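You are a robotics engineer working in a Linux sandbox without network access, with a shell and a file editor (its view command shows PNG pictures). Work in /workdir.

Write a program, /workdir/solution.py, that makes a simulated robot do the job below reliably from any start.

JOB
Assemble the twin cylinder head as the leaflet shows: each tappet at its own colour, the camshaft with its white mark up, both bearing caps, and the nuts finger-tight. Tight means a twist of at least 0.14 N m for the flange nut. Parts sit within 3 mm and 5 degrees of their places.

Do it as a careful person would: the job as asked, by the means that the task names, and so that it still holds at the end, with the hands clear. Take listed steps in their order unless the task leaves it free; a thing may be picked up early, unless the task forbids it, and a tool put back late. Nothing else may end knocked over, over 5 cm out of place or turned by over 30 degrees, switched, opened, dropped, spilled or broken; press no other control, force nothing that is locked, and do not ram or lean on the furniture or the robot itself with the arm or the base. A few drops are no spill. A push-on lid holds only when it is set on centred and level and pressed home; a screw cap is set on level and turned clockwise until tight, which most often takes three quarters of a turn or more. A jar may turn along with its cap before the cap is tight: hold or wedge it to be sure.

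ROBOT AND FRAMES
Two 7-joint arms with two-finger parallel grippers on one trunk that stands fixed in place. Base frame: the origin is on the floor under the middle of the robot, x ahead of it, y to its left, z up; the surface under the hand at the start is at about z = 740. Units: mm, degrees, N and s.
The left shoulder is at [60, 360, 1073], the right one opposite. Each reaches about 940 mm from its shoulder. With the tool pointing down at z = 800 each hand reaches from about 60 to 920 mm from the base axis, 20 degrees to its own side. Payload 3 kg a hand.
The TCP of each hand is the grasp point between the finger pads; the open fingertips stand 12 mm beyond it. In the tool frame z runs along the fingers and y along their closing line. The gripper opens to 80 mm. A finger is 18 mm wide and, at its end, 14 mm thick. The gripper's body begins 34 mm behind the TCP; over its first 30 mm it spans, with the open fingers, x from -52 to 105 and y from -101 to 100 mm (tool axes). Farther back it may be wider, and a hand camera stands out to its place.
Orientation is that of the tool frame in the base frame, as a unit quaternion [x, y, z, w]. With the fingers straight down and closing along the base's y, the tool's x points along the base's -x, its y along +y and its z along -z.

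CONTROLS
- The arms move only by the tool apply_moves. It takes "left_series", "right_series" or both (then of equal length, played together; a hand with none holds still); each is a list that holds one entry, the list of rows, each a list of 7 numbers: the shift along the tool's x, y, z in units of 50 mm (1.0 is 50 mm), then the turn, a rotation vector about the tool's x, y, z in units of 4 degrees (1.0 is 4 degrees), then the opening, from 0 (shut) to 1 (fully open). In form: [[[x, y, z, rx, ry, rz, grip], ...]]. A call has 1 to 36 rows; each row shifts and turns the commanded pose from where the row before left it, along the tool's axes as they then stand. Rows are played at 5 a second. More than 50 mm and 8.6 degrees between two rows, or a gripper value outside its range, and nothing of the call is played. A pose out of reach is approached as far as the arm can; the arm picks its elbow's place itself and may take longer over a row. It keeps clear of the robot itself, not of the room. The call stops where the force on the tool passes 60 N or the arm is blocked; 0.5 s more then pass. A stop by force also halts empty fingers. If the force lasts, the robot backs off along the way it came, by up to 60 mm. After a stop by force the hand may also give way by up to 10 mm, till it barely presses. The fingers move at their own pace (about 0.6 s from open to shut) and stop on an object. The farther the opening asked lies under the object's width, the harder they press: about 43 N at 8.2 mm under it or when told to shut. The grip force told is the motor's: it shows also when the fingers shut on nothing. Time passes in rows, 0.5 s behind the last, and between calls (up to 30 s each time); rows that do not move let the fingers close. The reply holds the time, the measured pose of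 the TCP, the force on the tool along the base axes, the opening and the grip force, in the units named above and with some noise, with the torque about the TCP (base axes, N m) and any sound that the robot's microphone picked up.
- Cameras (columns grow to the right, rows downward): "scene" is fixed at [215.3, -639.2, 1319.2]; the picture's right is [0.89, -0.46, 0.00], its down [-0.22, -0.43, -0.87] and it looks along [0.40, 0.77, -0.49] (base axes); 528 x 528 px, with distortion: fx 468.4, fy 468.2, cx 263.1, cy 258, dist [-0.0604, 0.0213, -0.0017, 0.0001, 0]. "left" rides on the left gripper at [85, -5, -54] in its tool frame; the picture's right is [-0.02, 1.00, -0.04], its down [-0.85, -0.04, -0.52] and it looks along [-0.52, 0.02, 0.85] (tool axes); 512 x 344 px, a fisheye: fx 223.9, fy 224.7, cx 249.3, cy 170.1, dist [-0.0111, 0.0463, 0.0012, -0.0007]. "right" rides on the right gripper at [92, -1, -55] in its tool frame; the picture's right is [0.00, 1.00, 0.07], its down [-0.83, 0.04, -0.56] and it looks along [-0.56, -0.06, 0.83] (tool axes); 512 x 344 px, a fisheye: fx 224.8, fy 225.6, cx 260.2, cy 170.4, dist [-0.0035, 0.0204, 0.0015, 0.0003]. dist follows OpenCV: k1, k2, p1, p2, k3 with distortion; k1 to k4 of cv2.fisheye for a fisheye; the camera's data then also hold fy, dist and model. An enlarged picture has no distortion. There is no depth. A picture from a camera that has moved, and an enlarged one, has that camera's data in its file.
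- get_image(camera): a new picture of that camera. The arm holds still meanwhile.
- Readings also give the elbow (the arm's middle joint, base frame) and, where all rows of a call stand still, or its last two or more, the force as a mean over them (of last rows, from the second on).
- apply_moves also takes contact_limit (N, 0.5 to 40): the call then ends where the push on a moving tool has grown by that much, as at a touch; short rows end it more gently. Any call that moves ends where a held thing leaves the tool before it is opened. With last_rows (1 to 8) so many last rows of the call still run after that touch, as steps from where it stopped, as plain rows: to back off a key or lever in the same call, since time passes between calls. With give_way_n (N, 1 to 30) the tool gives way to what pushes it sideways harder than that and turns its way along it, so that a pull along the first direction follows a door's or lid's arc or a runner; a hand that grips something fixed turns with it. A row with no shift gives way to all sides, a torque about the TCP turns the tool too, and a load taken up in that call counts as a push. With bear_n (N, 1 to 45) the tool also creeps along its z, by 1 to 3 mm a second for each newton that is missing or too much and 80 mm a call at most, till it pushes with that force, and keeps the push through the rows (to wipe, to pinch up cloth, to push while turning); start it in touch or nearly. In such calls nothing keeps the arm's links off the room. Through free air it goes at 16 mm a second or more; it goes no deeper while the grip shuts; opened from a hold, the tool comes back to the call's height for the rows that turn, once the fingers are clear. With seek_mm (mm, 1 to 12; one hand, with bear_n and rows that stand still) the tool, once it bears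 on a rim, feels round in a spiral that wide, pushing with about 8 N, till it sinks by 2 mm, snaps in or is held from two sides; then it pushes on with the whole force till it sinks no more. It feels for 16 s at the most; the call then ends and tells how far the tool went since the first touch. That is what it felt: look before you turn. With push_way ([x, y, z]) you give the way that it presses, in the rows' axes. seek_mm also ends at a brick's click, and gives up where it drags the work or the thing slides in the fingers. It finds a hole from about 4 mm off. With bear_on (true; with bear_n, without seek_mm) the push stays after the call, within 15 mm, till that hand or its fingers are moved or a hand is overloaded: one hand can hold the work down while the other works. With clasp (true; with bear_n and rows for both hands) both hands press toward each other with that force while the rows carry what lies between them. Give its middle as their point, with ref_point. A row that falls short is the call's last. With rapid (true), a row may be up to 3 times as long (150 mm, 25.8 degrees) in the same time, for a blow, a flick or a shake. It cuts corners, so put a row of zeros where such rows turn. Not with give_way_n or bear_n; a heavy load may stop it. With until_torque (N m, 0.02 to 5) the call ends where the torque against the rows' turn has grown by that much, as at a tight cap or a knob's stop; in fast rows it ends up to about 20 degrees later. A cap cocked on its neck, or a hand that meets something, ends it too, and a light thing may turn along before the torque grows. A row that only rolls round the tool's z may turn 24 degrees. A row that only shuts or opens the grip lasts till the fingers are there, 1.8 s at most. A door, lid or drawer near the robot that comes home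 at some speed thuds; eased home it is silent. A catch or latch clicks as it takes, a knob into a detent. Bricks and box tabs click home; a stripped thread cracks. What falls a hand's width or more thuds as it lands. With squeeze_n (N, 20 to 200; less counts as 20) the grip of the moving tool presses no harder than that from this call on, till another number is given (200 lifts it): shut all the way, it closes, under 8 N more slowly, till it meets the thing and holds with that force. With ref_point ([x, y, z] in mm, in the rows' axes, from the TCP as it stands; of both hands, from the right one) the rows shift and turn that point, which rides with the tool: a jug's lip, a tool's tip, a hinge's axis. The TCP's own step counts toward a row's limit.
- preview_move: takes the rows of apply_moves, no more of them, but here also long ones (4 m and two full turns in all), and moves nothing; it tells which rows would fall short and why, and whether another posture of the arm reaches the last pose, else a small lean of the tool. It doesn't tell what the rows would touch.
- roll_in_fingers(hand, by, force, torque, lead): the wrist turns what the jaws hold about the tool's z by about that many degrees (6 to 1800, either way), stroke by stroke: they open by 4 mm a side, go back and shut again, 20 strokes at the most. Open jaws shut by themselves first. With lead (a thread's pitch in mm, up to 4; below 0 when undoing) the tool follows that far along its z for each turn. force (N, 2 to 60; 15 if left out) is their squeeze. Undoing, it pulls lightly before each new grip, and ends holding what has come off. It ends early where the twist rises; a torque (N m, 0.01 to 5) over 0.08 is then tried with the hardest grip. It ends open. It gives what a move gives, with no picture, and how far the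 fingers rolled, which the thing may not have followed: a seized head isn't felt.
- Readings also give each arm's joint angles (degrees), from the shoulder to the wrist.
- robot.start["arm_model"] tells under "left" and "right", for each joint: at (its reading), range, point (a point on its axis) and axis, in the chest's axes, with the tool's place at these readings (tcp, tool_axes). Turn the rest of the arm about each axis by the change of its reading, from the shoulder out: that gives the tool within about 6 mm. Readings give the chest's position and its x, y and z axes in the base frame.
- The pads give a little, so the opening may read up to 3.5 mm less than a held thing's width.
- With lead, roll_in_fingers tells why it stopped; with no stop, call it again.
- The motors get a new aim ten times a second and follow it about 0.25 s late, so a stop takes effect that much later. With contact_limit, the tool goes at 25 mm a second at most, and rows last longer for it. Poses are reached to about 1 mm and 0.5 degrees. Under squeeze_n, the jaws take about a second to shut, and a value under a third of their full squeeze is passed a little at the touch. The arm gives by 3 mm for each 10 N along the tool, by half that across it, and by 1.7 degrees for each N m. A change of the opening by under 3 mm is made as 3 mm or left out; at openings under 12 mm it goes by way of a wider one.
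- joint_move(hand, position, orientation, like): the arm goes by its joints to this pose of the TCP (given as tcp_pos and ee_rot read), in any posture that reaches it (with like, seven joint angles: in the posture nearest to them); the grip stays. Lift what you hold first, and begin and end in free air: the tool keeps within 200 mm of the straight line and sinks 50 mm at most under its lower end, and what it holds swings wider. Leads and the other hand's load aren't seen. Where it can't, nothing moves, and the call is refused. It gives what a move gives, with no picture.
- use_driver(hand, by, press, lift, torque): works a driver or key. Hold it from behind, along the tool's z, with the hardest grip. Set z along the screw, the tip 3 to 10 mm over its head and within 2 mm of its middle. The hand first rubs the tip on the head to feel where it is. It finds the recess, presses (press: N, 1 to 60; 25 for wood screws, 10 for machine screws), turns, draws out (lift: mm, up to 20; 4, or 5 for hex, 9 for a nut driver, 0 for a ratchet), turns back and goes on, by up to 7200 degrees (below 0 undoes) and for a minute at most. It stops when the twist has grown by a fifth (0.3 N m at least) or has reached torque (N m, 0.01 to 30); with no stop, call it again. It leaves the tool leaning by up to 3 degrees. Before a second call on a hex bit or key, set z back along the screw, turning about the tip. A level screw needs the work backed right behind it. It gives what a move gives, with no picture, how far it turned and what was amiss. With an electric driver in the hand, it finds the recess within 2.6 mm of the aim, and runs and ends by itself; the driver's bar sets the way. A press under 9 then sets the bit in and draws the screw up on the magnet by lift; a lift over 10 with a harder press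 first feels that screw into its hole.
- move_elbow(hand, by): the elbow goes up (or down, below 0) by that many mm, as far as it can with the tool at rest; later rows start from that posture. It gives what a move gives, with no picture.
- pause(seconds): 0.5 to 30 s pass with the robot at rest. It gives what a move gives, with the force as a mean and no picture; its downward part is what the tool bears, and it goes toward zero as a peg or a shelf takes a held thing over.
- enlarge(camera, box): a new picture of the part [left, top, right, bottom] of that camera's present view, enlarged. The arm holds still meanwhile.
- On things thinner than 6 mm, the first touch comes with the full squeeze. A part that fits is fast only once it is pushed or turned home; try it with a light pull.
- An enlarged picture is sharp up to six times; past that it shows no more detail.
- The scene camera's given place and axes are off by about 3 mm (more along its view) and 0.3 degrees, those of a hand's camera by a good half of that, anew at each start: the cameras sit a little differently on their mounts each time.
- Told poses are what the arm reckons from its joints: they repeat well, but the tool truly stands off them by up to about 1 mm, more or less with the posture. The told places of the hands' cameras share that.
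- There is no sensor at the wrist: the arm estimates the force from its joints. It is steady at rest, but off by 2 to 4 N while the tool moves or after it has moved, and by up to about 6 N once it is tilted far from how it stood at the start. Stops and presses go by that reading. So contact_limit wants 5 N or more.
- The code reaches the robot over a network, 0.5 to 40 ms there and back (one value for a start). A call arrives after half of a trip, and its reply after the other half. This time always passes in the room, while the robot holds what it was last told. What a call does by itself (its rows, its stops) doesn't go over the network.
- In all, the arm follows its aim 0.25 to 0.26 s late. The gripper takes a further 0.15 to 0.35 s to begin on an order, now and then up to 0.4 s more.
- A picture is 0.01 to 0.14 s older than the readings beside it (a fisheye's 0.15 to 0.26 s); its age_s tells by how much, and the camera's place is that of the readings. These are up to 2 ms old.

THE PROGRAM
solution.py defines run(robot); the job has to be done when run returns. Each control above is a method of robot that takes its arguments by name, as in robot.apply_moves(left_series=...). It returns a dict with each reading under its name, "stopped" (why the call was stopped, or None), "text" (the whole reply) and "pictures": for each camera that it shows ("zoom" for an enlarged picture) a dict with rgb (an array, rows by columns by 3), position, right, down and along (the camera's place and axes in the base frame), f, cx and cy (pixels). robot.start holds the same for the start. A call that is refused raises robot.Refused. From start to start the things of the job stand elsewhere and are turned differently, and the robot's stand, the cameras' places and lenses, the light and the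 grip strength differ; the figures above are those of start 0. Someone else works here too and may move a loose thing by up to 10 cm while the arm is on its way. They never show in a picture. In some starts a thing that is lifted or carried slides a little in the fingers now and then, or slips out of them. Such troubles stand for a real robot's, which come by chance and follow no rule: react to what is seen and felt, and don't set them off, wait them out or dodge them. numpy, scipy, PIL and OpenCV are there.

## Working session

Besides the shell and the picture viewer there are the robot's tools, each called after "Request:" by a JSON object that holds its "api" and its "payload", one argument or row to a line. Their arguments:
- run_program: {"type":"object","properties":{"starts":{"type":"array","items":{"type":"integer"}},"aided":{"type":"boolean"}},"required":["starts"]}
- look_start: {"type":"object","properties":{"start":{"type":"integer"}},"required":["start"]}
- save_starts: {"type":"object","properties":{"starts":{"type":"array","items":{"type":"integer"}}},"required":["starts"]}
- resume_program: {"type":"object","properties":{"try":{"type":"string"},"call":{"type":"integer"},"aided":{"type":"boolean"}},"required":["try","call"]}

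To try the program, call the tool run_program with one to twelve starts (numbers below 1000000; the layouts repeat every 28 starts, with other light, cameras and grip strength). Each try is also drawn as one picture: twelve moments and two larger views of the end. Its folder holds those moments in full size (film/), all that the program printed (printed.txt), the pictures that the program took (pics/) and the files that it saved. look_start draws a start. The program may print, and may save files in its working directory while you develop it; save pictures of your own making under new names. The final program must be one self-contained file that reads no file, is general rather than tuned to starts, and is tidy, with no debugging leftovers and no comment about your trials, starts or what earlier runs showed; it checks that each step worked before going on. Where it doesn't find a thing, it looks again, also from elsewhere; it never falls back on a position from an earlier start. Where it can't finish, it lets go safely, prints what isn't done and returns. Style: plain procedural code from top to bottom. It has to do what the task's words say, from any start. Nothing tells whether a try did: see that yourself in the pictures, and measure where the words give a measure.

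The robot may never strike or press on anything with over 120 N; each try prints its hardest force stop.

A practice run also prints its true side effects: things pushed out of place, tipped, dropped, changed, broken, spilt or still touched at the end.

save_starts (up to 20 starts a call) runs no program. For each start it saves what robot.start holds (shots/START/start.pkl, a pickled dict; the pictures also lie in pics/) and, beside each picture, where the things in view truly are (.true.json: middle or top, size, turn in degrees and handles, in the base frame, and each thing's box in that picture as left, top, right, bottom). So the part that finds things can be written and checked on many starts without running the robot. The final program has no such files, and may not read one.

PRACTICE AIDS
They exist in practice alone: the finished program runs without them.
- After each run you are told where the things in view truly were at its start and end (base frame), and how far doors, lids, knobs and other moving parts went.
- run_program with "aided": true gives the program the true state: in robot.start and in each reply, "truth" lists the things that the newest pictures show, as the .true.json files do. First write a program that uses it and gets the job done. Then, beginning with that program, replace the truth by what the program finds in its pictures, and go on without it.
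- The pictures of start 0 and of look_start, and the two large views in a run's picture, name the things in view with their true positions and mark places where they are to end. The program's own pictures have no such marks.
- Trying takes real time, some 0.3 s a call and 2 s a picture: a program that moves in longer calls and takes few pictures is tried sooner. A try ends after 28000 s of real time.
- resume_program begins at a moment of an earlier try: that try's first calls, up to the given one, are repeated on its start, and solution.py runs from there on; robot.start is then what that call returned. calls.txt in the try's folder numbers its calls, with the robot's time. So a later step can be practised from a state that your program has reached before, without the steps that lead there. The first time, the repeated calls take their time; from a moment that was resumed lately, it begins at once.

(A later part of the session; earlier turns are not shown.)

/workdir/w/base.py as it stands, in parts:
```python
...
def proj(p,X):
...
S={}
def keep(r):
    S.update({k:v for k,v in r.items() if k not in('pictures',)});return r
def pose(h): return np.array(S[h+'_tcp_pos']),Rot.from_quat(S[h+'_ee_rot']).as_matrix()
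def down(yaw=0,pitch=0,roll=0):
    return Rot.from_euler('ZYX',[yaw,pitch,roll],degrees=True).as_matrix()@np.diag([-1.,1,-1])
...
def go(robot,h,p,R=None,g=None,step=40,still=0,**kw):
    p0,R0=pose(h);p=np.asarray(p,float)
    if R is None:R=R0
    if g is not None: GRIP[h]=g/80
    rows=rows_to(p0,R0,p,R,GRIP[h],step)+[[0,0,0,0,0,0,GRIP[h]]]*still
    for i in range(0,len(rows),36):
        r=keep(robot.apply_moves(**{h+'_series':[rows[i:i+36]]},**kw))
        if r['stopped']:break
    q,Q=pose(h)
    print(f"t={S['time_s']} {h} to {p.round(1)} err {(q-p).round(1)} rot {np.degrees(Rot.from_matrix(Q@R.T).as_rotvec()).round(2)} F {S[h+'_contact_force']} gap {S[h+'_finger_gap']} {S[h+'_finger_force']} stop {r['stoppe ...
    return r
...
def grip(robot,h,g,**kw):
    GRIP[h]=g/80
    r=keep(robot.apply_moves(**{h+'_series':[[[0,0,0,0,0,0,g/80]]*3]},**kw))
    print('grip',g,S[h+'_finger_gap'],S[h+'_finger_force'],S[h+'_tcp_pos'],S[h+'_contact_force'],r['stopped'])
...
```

```bash
cd /workdir; cat $(ls -d runs/* | tail -1)/printed.txt | sed "s/'chest[^']*',//g" | cut -c1-420 | head -42
```

```text
0.1 439.6 the twist at the wrist rose to the torque asked for [ 'fingers rolled: 1.0', 'strokes: 2', 'stopped: the twist at the wrist rose to the torque asked for'] ['stopped', 'text', 'time_s',   'fingers rolled', 'strokes', 'truth', 'pictures']
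[([682.0, 34.0, 875.0], -39.0)]
0.2 460.9 None [  'fingers rolled: 180.0', 'strokes: 3'] ['stopped', 'text', 'time_s',   'fingers rolled', 'strokes', 'truth', 'pictures']
[([682.0, 34.0, 875.0], -39.0)]
0.3 480.7 None [  'fingers rolled: 180.0', 'strokes: 3'] ['stopped', 'text', 'time_s',   'fingers rolled', 'strokes', 'truth', 'pictures']
[([682.0, 34.0, 875.0], -39.0)]
0.5 500.0 None [  'fingers rolled: 180.0', 'strokes: 3'] ['stopped', 'text', 'time_s',   'fingers rolled', 'strokes', 'truth', 'pictures']
[([682.0, 34.0, 875.0], -40.0)]
0.8 519.6 None [  'fingers rolled: 180.0', 'strokes: 3'] ['stopped', 'text', 'time_s',   'fingers rolled', 'strokes', 'truth', 'pictures']
[([682.0, 34.0, 875.0], -40.0)]
1.2 538.5 None [  'fingers rolled: 180.0', 'strokes: 3'] ['stopped', 'text', 'time_s',   'fingers rolled', 'strokes', 'truth', 'pictures']
[([682.0, 34.0, 875.0], -40.0)]
2 558.2 None [  'fingers rolled: 180.0', 'strokes: 3'] ['stopped', 'text', 'time_s',   'fingers rolled', 'strokes', 'truth', 'pictures']
[([682.0, 34.0, 875.0], -40.0)]
[40.  0.  0.] 1 2 err [-1.2  0.  -0.3] [-0.   -0.   -0.11] [51.4, -25.0, -56.0, 144.5, -25.9, 53.1, 14.2]
[-40.   0.   0.] 1 2 err [-1.1  1.  -0.3] [-0.   -0.   -0.11] [45.4, -33.2, -51.4, 150.8, -31.1, 55.7, 17.9]
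[40.  0.  0.] 1 2 err [-0.9  0.8 -0.1] [-0.11  0.    0.  ] [51.4, -25.0, -56.1, 144.5, -26.0, 53.1, 14.2]
[-40.   0.   0.] 1 2 err [-1.1  1.2 -0.2] [-0.11 -0.11  0.  ] [45.5, -33.3, -51.5, 150.8, -31.2, 55.8, 17.9]
[40.  0.  0.] 1 2 err [-1.2  1.1 -0.2] [-0.   -0.   -0.11] [51.5, -25.1, -56.2, 144.5, -26.1, 53.2, 14.3]
[-40.   0.   0.] 1 2 err [-1.3  0.8 -0.4] [-0.11 -0.11 -0.11] [45.4, -33.3, -51.4, 150.9, -31.2, 55.7, 17.9]
[0. 0. 0.] 1 10 err [-1.1  0.8 -0.5] [-0.   -0.   -0.11] [45.4, -33.2, -51.4, 150.9, -31.2, 55.7, 17.9]
[0. 0. 0.] 1 10 err [-1.1  0.8 -0.5] [-0.   -0.   -0.11] [45.4, -33.2, -51.4, 150.9, -31.2, 55.7, 17.9]
[0.2 0.  0. ] 1 2 err [-1.3  0.8 -0.4] [-0.   -0.   -0.11] [45.4, -33.2, -51.4, 150.8, -31.2, 55.7, 17.9]
[0.2 0.  0. ] 1 2 err [-1.5  0.8 -0.4] [-0.   -0.   -0.11] [45.4, -33.2, -51.4, 150.8, -31.2, 55.7, 17.9]
[0.2 0.  0. ] 1 2 err [-0.6  0.5 -0.3] [-0.   -0.   -0.11] [45.6, -33.0, -51.5, 150.7, -31.0, 55.7, 17.8]
[0.2 0.  0. ] 1 2 err [-0.8  0.5 -0.2] [0. 0. 0.] [45.6, -33.0, -51.5, 150.7, -31.0, 55.7, 17.8]
[0.2 0.  0. ] 1 2 err [-1.   0.5 -0.2] [0. 0. 0.] [45.6, -33.0, -51.5, 150.7, -31.0, 55.7, 17.8]
[0.2 0.  0. ] 1 2 err [-1.2  0.5 -0.2] [0. 0. 0.] [45.6, -33.0, -51.5, 150.7, -31.0, 55.7, 17.8]
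[0.2 0.  0. ] 1 2 err [-1.4  0.5 -0.2] [-0.   -0.   -0.11] [45.6, -33.0, -51.5, 150.7, -31.0, 55.7, 17.8]
[0.2 0.  0. ] 1 2 err [-1.1  0.5 -0.2] [0. 0. 0.] [45.6, -32.9, -51.5, 150.6, -31.0, 55.6, 17.8]
[ 0.  0. -1.] 1 2 err [-1.3  0.7 -0.1] [-0.   -0.   -0.11] [45.7, -32.8, -51.6, 150.7, -31.0, 55.4, 17.8]
[ 0.  0. -1.] 1 2 err [-1.2  0.5 -0.3] [-0.   -0.   -0.11] [45.7, -32.7, -51.7, 150.8, -31.0, 55.2, 17.8]
[ 0.  0. -1.] 1 2 err [-1.   0.6 -0.4] [-0.   -0.   -0.11] [45.7, -32.6, -51.8, 150.8, -31.0, 55.0, 17.8]
[ 0.  0. -1.] 1 2 err [-1.2  0.6 -0.3] [-0.   -0.   -0.11] [45.7, -32.4, -51.9, 150.9, -31.0, 54.9, 17.7]
[  0.   0. -10.] 10 2 err [-0.8  0.4  0.1] [0. 0. 0.] [46.1, -31.1, -52.9, 151.6, -31.1, 52.9, 17.5]
[  0.   0. -10.] 10 2 err [-1.5  1.   0.2] [-0.   -0.   -0.11] [46.3, -29.9, -53.8, 152.3, -31.2, 51.0, 17.3]
[  0.   0. -10.] 10 2 err [-1.4  1.   0.1] [0. 0. 0.] [46.8, -28.4, -54.9, 152.9, -31.1, 48.9, 17.1]
[  0.   0. -10.] 10 2 err [-1.1  0.9 -0.4] [-0.   -0.   -0.11] [47.5, -26.7, -56.2, 153.5, -30.8, 46.6, 16.7]
[  0.   0. -10.] 1 0 err [-1.2  0.9 -0.1] [-0.   -0.   -0.11] [48.2, -25.0, -57.4, 154.0, -30.5, 44.5, 16.2]
[  0.   0. -10.] 1 0 err [-1.5  1.3  0. ] [-0.11 -0.   -0.11] [49.9, -23.8, -59.6, 154.4, -30.9, 42.6, 16.3]
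[  0.   0. -10.] 1 0 err [-1.3  1.4  0.3] [-0.   -0.   -0.11] [51.0, -21.9, -61.1, 154.9, -30.2, 40.3, 15.7]
{'stopped': None, 'text': 'left hand would fall short: row 1 (row 1: the arm is stretched; short by 189.0 mm and 0.0 degrees; no clear posture reaches the last pose from here)', 'left hand would fall short': 'row 1 (row 1: the arm is stretched; short by 189.0 mm and 0.0 degrees; no clear posture reaches the last pose from here)', 'truth': [{'name': 'red tappet', 'centre': [680.0, 192.0, 823.0], 'size': [30.0, 30.0, 2
```

```bash
cd /workdir; cat w/base.py > solution.py; cat >> solution.py <<'E'
def run(robot):
    keep(robot.start);h='right'
    def nut():
        print([(t['centre'],t['yaw']) for t in robot.get_image(camera='scene')['truth'] if 'nut' in t['name'] and t['centre'][2]>800])
    def roll(**kw):
        r=keep(robot.roll_in_fingers(hand=h,**kw));print(kw,S['time_s'],r['text'].split('chest axes')[1].split('\n')[1:],S[h+'_tcp_pos'],S[h+'_finger_gap'],S[h+'_joint angles'][6],[k for k in r if 'ound' in k]);nut()
    nut()
    def home(): go(robot,h,[682,34.3,884],down(10),g=24,still=2)
    home()
    roll(by=-200,lead=1.25,torque=.5)
    grip(robot,h,24)
    for tq in (.1,.15,.2,.25,.3,.4,.6,1.):
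        home()
        roll(by=400,lead=1.25,torque=tq)
    home();grip(robot,h,0)
    for i in range(14):
        r=keep(robot.apply_moves(right_series=[[[0,0,0,0,0,1 if i<10 else -1,0]]+[[0]*7]*2]));print(S[h+'_wrist_torque'][2],S[h+'_finger_gap'],S[h+'_finger_force'],end='; ')
    nut()
E
```

```text
(no output)
```

Request:
{"api": "resume_program", "payload": {
  "try": "runs/008_start1",
  "call": 212,
  "aided": true
}}

```text
start 1: the program ran to its end; ended at 741 s after 46 calls; force stops 0; side effects: ch nut3 is still touched; picture: runs/010_start1/film.png
truly, at the start (base frame, mm): red tappet middle [436.0, 366.0, 745.0], turned 84.0 degrees; yellow tappet middle [673.0, 397.0, 745.0], turned -89.0 degrees; green tappet middle [400.0, 323.0, 745.0], turned -118.0 degrees; blue tappet middle [545.0, 350.0, 745.0], turned 39.0 degrees; camshaft middle [512.0, 112.0, 765.0], turned -79.0 degrees; bearing cap middle [792.0, -85.0, 741.0], turned 174.0 degrees; bearing cap middle [783.0, -209.0, 741.0], turned 175.0 degrees; flange nut middle [612.0, -113.0, 739.0], turned 25.0 degrees; flange nut middle [640.0, -161.0, 739.0], turned -3.0 degrees; flange nut middle [625.0, -81.0, 739.0], turned 162.0 degrees; flange nut middle [687.0, -242.0, 739.0], turned -168.0 degrees
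truly, at the end (base frame, mm): red tappet middle [680.0, 192.0, 823.0], turned 85.0 degrees; yellow tappet middle [673.0, 397.0, 745.0], turned -89.0 degrees; green tappet middle [695.0, 113.0, 823.0], turned -119.0 degrees; blue tappet middle [703.0, 74.0, 823.0], turned 39.0 degrees; camshaft middle [689.0, 146.0, 850.0], turned -79.0 degrees; bearing cap middle [710.0, 39.0, 859.0], turned 101.0 degrees; flange nut middle [612.0, -113.0, 739.0], turned 25.0 degrees; flange nut middle [640.0, -161.0, 739.0], turned -3.0 degrees; flange nut middle [625.0, -81.0, 739.0], turned 162.0 degrees; flange nut middle [682.0, 34.0, 875.0], turned -47.0 degrees; leaflet middle [973.0, 193.0, 871.0], turned -83.0 degrees
2 right to [682.   34.3 884. ] err [ 0.3  0.1 -0.3] rot [ 0.12 -0.1   0.1 ] F [0.9, -0.1, -0.9] gap 24.6 0.0 stop None
{'by': 400, 'lead': 1.25, 'torque': 0.15} 492.6 ['fingers rolled: 107.0', 'strokes: 4', 'stopped: the twist at the wrist rose to the torque asked for'] [681.0, 33.1, 883.1] 23.9 6.4 []
[([682.0, 34.0, 875.0], -39.0)]
t=494.5 right to [682.   34.3 884. ] err [0.1 0.3 0.4] rot [-0.23 -0.02 -0.02] F [1.3, -0.3, 0.3] gap 23.9 0.0 stop None
{'by': 400, 'lead': 1.25, 'torque': 0.2} 539.0 ['fingers rolled: 139.0', 'strokes: 6', 'stopped: the twist at the wrist rose to the torque asked for'] [681.8, 34.1, 884.0] 23.8 1.1 []
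[([682.0, 34.0, 875.0], -40.0)]
t=540.9 right to [682.   34.3 884. ] err [ 0.   0.4 -0.2] rot [-0.23 -0.02 -0.36] F [-1.1, -0.7, -0.1] gap 23.8 0.1 stop None
{'by': 400, 'lead': 1.25, 'torque': 0.25} 585.1 ['fingers rolled: 400.0', 'strokes: 5'] [682.2, 34.9, 882.8] 24.1 7.6 []
[([682.0, 34.0, 875.0], -40.0)]
t=586.6 right to [682.   34.3 884. ] err [0.2 0.2 0.3] rot [ 0.09  0.24 -0.13] F [1.3, -2.0, -0.8] gap 24.1 0.1 stop None
{'by': 400, 'lead': 1.25, 'torque': 0.3} 620.3 ['fingers rolled: 400.0', 'strokes: 3'] [682.9, 33.8, 884.4] 23.9 62.1 []
[([682.0, 34.0, 875.0], -41.0)]
t=622.4 right to [682.   34.3 884. ] err [ 0.   0.4 -0.2] rot [-0.11 -0.01 -0.13] F [-0.3, 1.5, -0.2] gap 23.9 0.0 stop None
{'by': 400, 'lead': 1.25, 'torque': 0.4} 654.8 ['fingers rolled: 400.0', 'strokes: 4'] [682.1, 34.5, 883.6] 24.1 62.0 []
[([682.0, 34.0, 875.0], -41.0)]
t=656.7 right to [682.   34.3 884. ] err [-0.3  0.3 -0.4] rot [ 0.11  0.01 -0.02] F [0.1, 0.1, -0.2] gap 24.1 0.1 stop None
{'by': 400, 'lead': 1.25, 'torque': 0.6} 688.4 ['fingers rolled: 400.0', 'strokes: 4'] [681.1, 34.9, 883.0] 24.1 61.8 []
[([682.0, 34.0, 875.0], -41.0)]
t=690.5 right to [682.   34.3 884. ] err [ 0.4 -0.2 -0.1] rot [ 0.34  0.03 -0.02] F [0.1, 0.5, 0.0] gap 24.1 0.1 stop None
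{'by': 400, 'lead': 1.25, 'torque': 1.0} 722.1 ['fingers rolled: 400.0', 'strokes: 4'] [681.3, 34.7, 884.0] 23.9 61.0 []
[([682.0, 34.0, 875.0], -41.0)]
t=724.1 right to [682.   34.3 884. ] err [ 0.3  0.2 -0.7] rot [ 0.23  0.02 -0.02] F [0.3, 1.2, 1.1] gap 23.9 0.1 stop None
grip 0 13.7 60.3 [682.3, 34.6, 883.3] [1.2, 1.9, 0.9] None
0.09 13.4 60.3; 0.15 13.2 60.4; -0.12 12.7 59.6; -0.13 12.5 60.4; 0.16 12.2 60.6; 0.2 12.2 59.9; 0.18 12.2 59.9; 0.42 12.2 60.1; 0.44 12.3 60.1; 0.61 12.5 60.3; 0.03 12.0 59.5; -0.21 12.2 60.0; -0.31 12.3 60.0; -0.01 12.3 59.8; [([682.0, 34.0, 875.0], -47.0)]
```

```bash
cd /workdir; cat $(ls -d runs/* | tail -1)/printed.txt | grep -v '^t=' | cut -c1-260 | head -16
```

```text
[([682.0, 34.0, 875.0], -39.0)]
{'by': -200, 'lead': 1.25, 'torque': 0.5} 432.2 ['fingers rolled: -200.0', 'strokes: 2'] [681.2, 33.0, 884.2] 23.7 -161.1 []
[([682.0, 34.0, 876.0], 120.0)]
grip 24 23.7 0.1 [681.2, 33.0, 884.2] [1.0, 0.6, -0.8] None
{'by': 400, 'lead': 1.25, 'torque': 0.1} 453.0 ['fingers rolled: 139.0', 'strokes: 3', 'stopped: the twist at the wrist rose to the torque asked for'] [682.4, 34.4, 883.2] 21.7 -111.3 []
[([682.0, 34.0, 875.0], -39.0)]
{'by': 400, 'lead': 1.25, 'torque': 0.15} 492.6 ['fingers rolled: 107.0', 'strokes: 4', 'stopped: the twist at the wrist rose to the torque asked for'] [681.0, 33.1, 883.1] 23.9 6.4 []
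[([682.0, 34.0, 875.0], -39.0)]
{'by': 400, 'lead': 1.25, 'torque': 0.2} 539.0 ['fingers rolled: 139.0', 'strokes: 6', 'stopped: the twist at the wrist rose to the torque asked for'] [681.8, 34.1, 884.0] 23.8 1.1 []
[([682.0, 34.0, 875.0], -40.0)]
{'by': 400, 'lead': 1.25, 'torque': 0.25} 585.1 ['fingers rolled: 400.0', 'strokes: 5'] [682.2, 34.9, 882.8] 24.1 7.6 []
[([682.0, 34.0, 875.0], -40.0)]
{'by': 400, 'lead': 1.25, 'torque': 0.3} 620.3 ['fingers rolled: 400.0', 'strokes: 3'] [682.9, 33.8, 884.4] 23.9 62.1 []
[([682.0, 34.0, 875.0], -41.0)]
{'by': 400, 'lead': 1.25, 'torque': 0.4} 654.8 ['fingers rolled: 400.0', 'strokes: 4'] [682.1, 34.5, 883.6] 24.1 62.0 []
[([682.0, 34.0, 875.0], -41.0)]
```

```bash
cd /workdir; cat > w/base2.py <<'E'
import json
LOG=[]
Z=np.array([0,0,1.])
SH={'left':np.array([60,360.]),'right':np.array([60,-360.])}
def yaw_of(R): return np.degrees(np.arctan2(-R[0,1],R[1,1]))
def azim(h,p): d=np.asarray(p)[:2]-SH[h];return np.degrees(np.arctan2(d[1],d[0]))
def near(y,ref,per): return ref+(y-ref+per/2)%per-per/2
def snap(robot,h,tag,box=None,X=None,rad=None):
    if X is not None:
        p,R=pose(h);m=MOUNT[h];pic=dict(m['pic'],position=p+R@m['p'],right=R@m['R'][0],down=R@m['R'][1],along=R@m['R'][2])
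        d=np.random.RandomState(0).randn(200,3);d/=np.linalg.norm(d,axis=1)[:,None]
        uv=proj(pic,np.asarray(X)+d*rad)
        lo=np.clip(uv.min(0),0,[503,335]);hi=np.clip(uv.max(0),lo+8,[512,344]);box=[int(v) for v in(*lo,*hi)]
    r=robot.enlarge(camera=h,box=box) if box else robot.get_image(camera=h)
    S['truth']=r['truth']
    LOG.append(dict(tag=tag,h=h,truth=r['truth'],p=S[h+'_tcp_pos'],q=S[h+'_ee_rot'],gap=S[h+'_finger_gap'],X=None if X is None else list(map(float,X))))
    json.dump(LOG,open('log.json','w'))
MOUNT={}
def mounts(robot):
    for h in SH:
        pic=robot.start['pictures'][h];p,R=pose(h)
        MOUNT[h]=dict(pic=pic,p=R.T@(pic['position']-p),R=np.array([pic['right'],pic['down'],pic['along']])@R)
E
sed -i 's/^    print(f"t={S/    if r["stopped"] or np.linalg.norm(q-p)>3 or S.get("verbose"): print(f"t={S/; s/^    print(.grip.,g/    if S.get("verbose"): print("grip",g/' w/base.py
cat w/base.py w/base2.py > solution.py; cat >> solution.py <<'E'
def run(robot):
    keep(robot.start);mounts(robot)
    T=[t for t in robot.start['truth'] if t['name']!='leaflet'];tab=min(t['foot_top_z'][0] for t in T if 'cam' not in t['name'])
    cam=[t for t in T if t['name']=='camshaft'][0];hy=near(cam['yaw'],-90,180)
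    H=np.array([cam['centre'][0],cam['centre'][1],tab])+Rot.from_euler('z',hy,degrees=True).apply([12,180,85])
    park=lambda h:go(robot,h,[330,SH[h][1]*1.45,1120],down(),g=80)
    def cur(name,c):
        L=[t for t in S['truth'] if t['name']==name]
        return min(L,key=lambda t:np.linalg.norm(np.array(t['centre'])-c)) if L else None
    park('right')
    ys=np.array([420,140,-140,-420])
    for h in SH:
        for y in ys[ys*SH[h][1]>0]:
            go(robot,h,[550,y,1110],down(0,15),g=80,still=2)
            snap(robot,h,'survey');snap(robot,h,'surveyz',[116,0,396,280])
            for t in T:
                if ys[np.argmin(abs(ys-t['centre'][1]))]==y: snap(robot,h,'far '+t['name'],X=t['centre'],rad=150 if 'cam' in t['name'] else 55)
        grip(robot,h,30);robot.pause(seconds=.5);snap(robot,h,'fingers',X=pose(h)[0],rad=36)
        grip(robot,h,0);robot.pause(seconds=.5);snap(robot,h,'fingers0',X=pose(h)[0],rad=22)
        if np.linalg.norm(H[:2]-SH[h])<740:
            for yaw,pitch,z in ((hy+90,10,190),(hy+10,0,140),(hy+170,0,140),(hy+90,0,130)):
                if abs(yaw-azim(h,H))>112: continue
                go(robot,h,H+Z*z,down(yaw,pitch),g=80,still=2);snap(robot,h,'head',X=H,rad=115)
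        park(h)
    last=None
    for t in T:
        c=np.array(t['centre']);h=min(SH,key=lambda h:np.linalg.norm(c[:2]-SH[h]));name=t['name'];kind=name.split()[-1]
        if last and last!=h: park(last)
        last=h
        def yw(t): return {'tappet':hy+90,'nut':near(t['yaw'],hy+90,60),'cap':near(t['yaw']+90,azim(h,c),180),'camshaft':near(t['yaw'],azim(h,c),180)}[kind]
        R=down(yw(t))
        if np.linalg.norm(c[:2]-SH[h])>790: continue
        go(robot,h,[c[0],c[1],tab+215],R,g=50);go(robot,h,c+Z*60,R,still=2)
        rad={'tappet':28,'nut':18,'cap':48,'camshaft':100}[kind]
        snap(robot,h,'hover '+name,X=c,rad=rad)
        snap(robot,h,'wide');t=cur(name,c)
        if t is None or np.linalg.norm(np.array(t['centre'])-c)>4:
            print('MOVED',name,c,t and (t['centre'],t['yaw'],t['tilt']))
            go(robot,h,[c[0],c[1],tab+215],R);continue
        q=c+np.array([[x,y,0] for x in(-50,0,100) for y in(-100,0,100) if x==0 or y==0])@R.T;q=Rot.from_euler('z',-hy,degrees=True).apply(q-H)
        if ((abs(q[:,0])<140)&(abs(q[:,1])<(70 if kind=='camshaft' else 95))).any() or t['tilt']>3 or (kind=='tappet' and np.linalg.norm(c-cam['centre'])<120):
            go(robot,h,[c[0],c[1],tab+215],R);continue
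        g=np.array([c[0],c[1],c[2]+1 if kind=='camshaft' else t['foot_top_z'][1]+2])
        go(robot,h,g,R,step=15,contact_limit=15);t=cur(name,c)
        if np.linalg.norm(np.array(t['centre'])-c)>4: print('MOVED LATE',name,c,t)
        grip(robot,h,0);gap=S[h+'_finger_gap']
        t=cur(name,c);off=np.array(t['centre'])-pose(h)[0];y0=t['yaw'];t0=t['tilt']
        side=(SH[h]-c[:2]);side=np.array([side[1],-side[0],0])/np.linalg.norm(side)*90
        top=np.array([c[0],c[1],tab+215])
        for k,p in enumerate((g+Z*40,top,top+side,top-side,top,g+Z*30)):
            r=go(robot,h,p,R,step=25)
            u=cur(name,pose(h)[0]+off);o=np.array(u['centre'])-pose(h)[0]
            if np.linalg.norm(o-off)>2.2 or abs(near(u['yaw'],y0,360)-y0)>2 or abs(u['tilt']-t0)>2 or r['stopped']:
                print('EVENT',name,'leg',k,'h',round(pose(h)[0][2]-g[2]),'d',((o-off)@R).round(1),'yaw',u['yaw']-y0,'tilt',u['tilt'],'gap',gap,S[h+'_finger_gap'],r['text'].split('chest axes')[1].split('\n')[1:]);off,y0,t0=o,u['yaw'],u['tilt']
                keep(robot.pause(seconds=2));snap(robot,h,'event')
                print('   now',[(t['centre'],t['yaw'],t['tilt']) for t in S['truth'] if t['name']==name],'from',c,S[h+'_finger_gap'])
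                if S[h+'_finger_gap']<3: break
            if k==2: snap(robot,h,'held '+name,X=pose(h)[0]+off,rad=rad)
        else:
            go(robot,h,g,R,step=10,contact_limit=15)
        grip(robot,h,50);go(robot,h,top,R)
E
```

```text
(no output)
```

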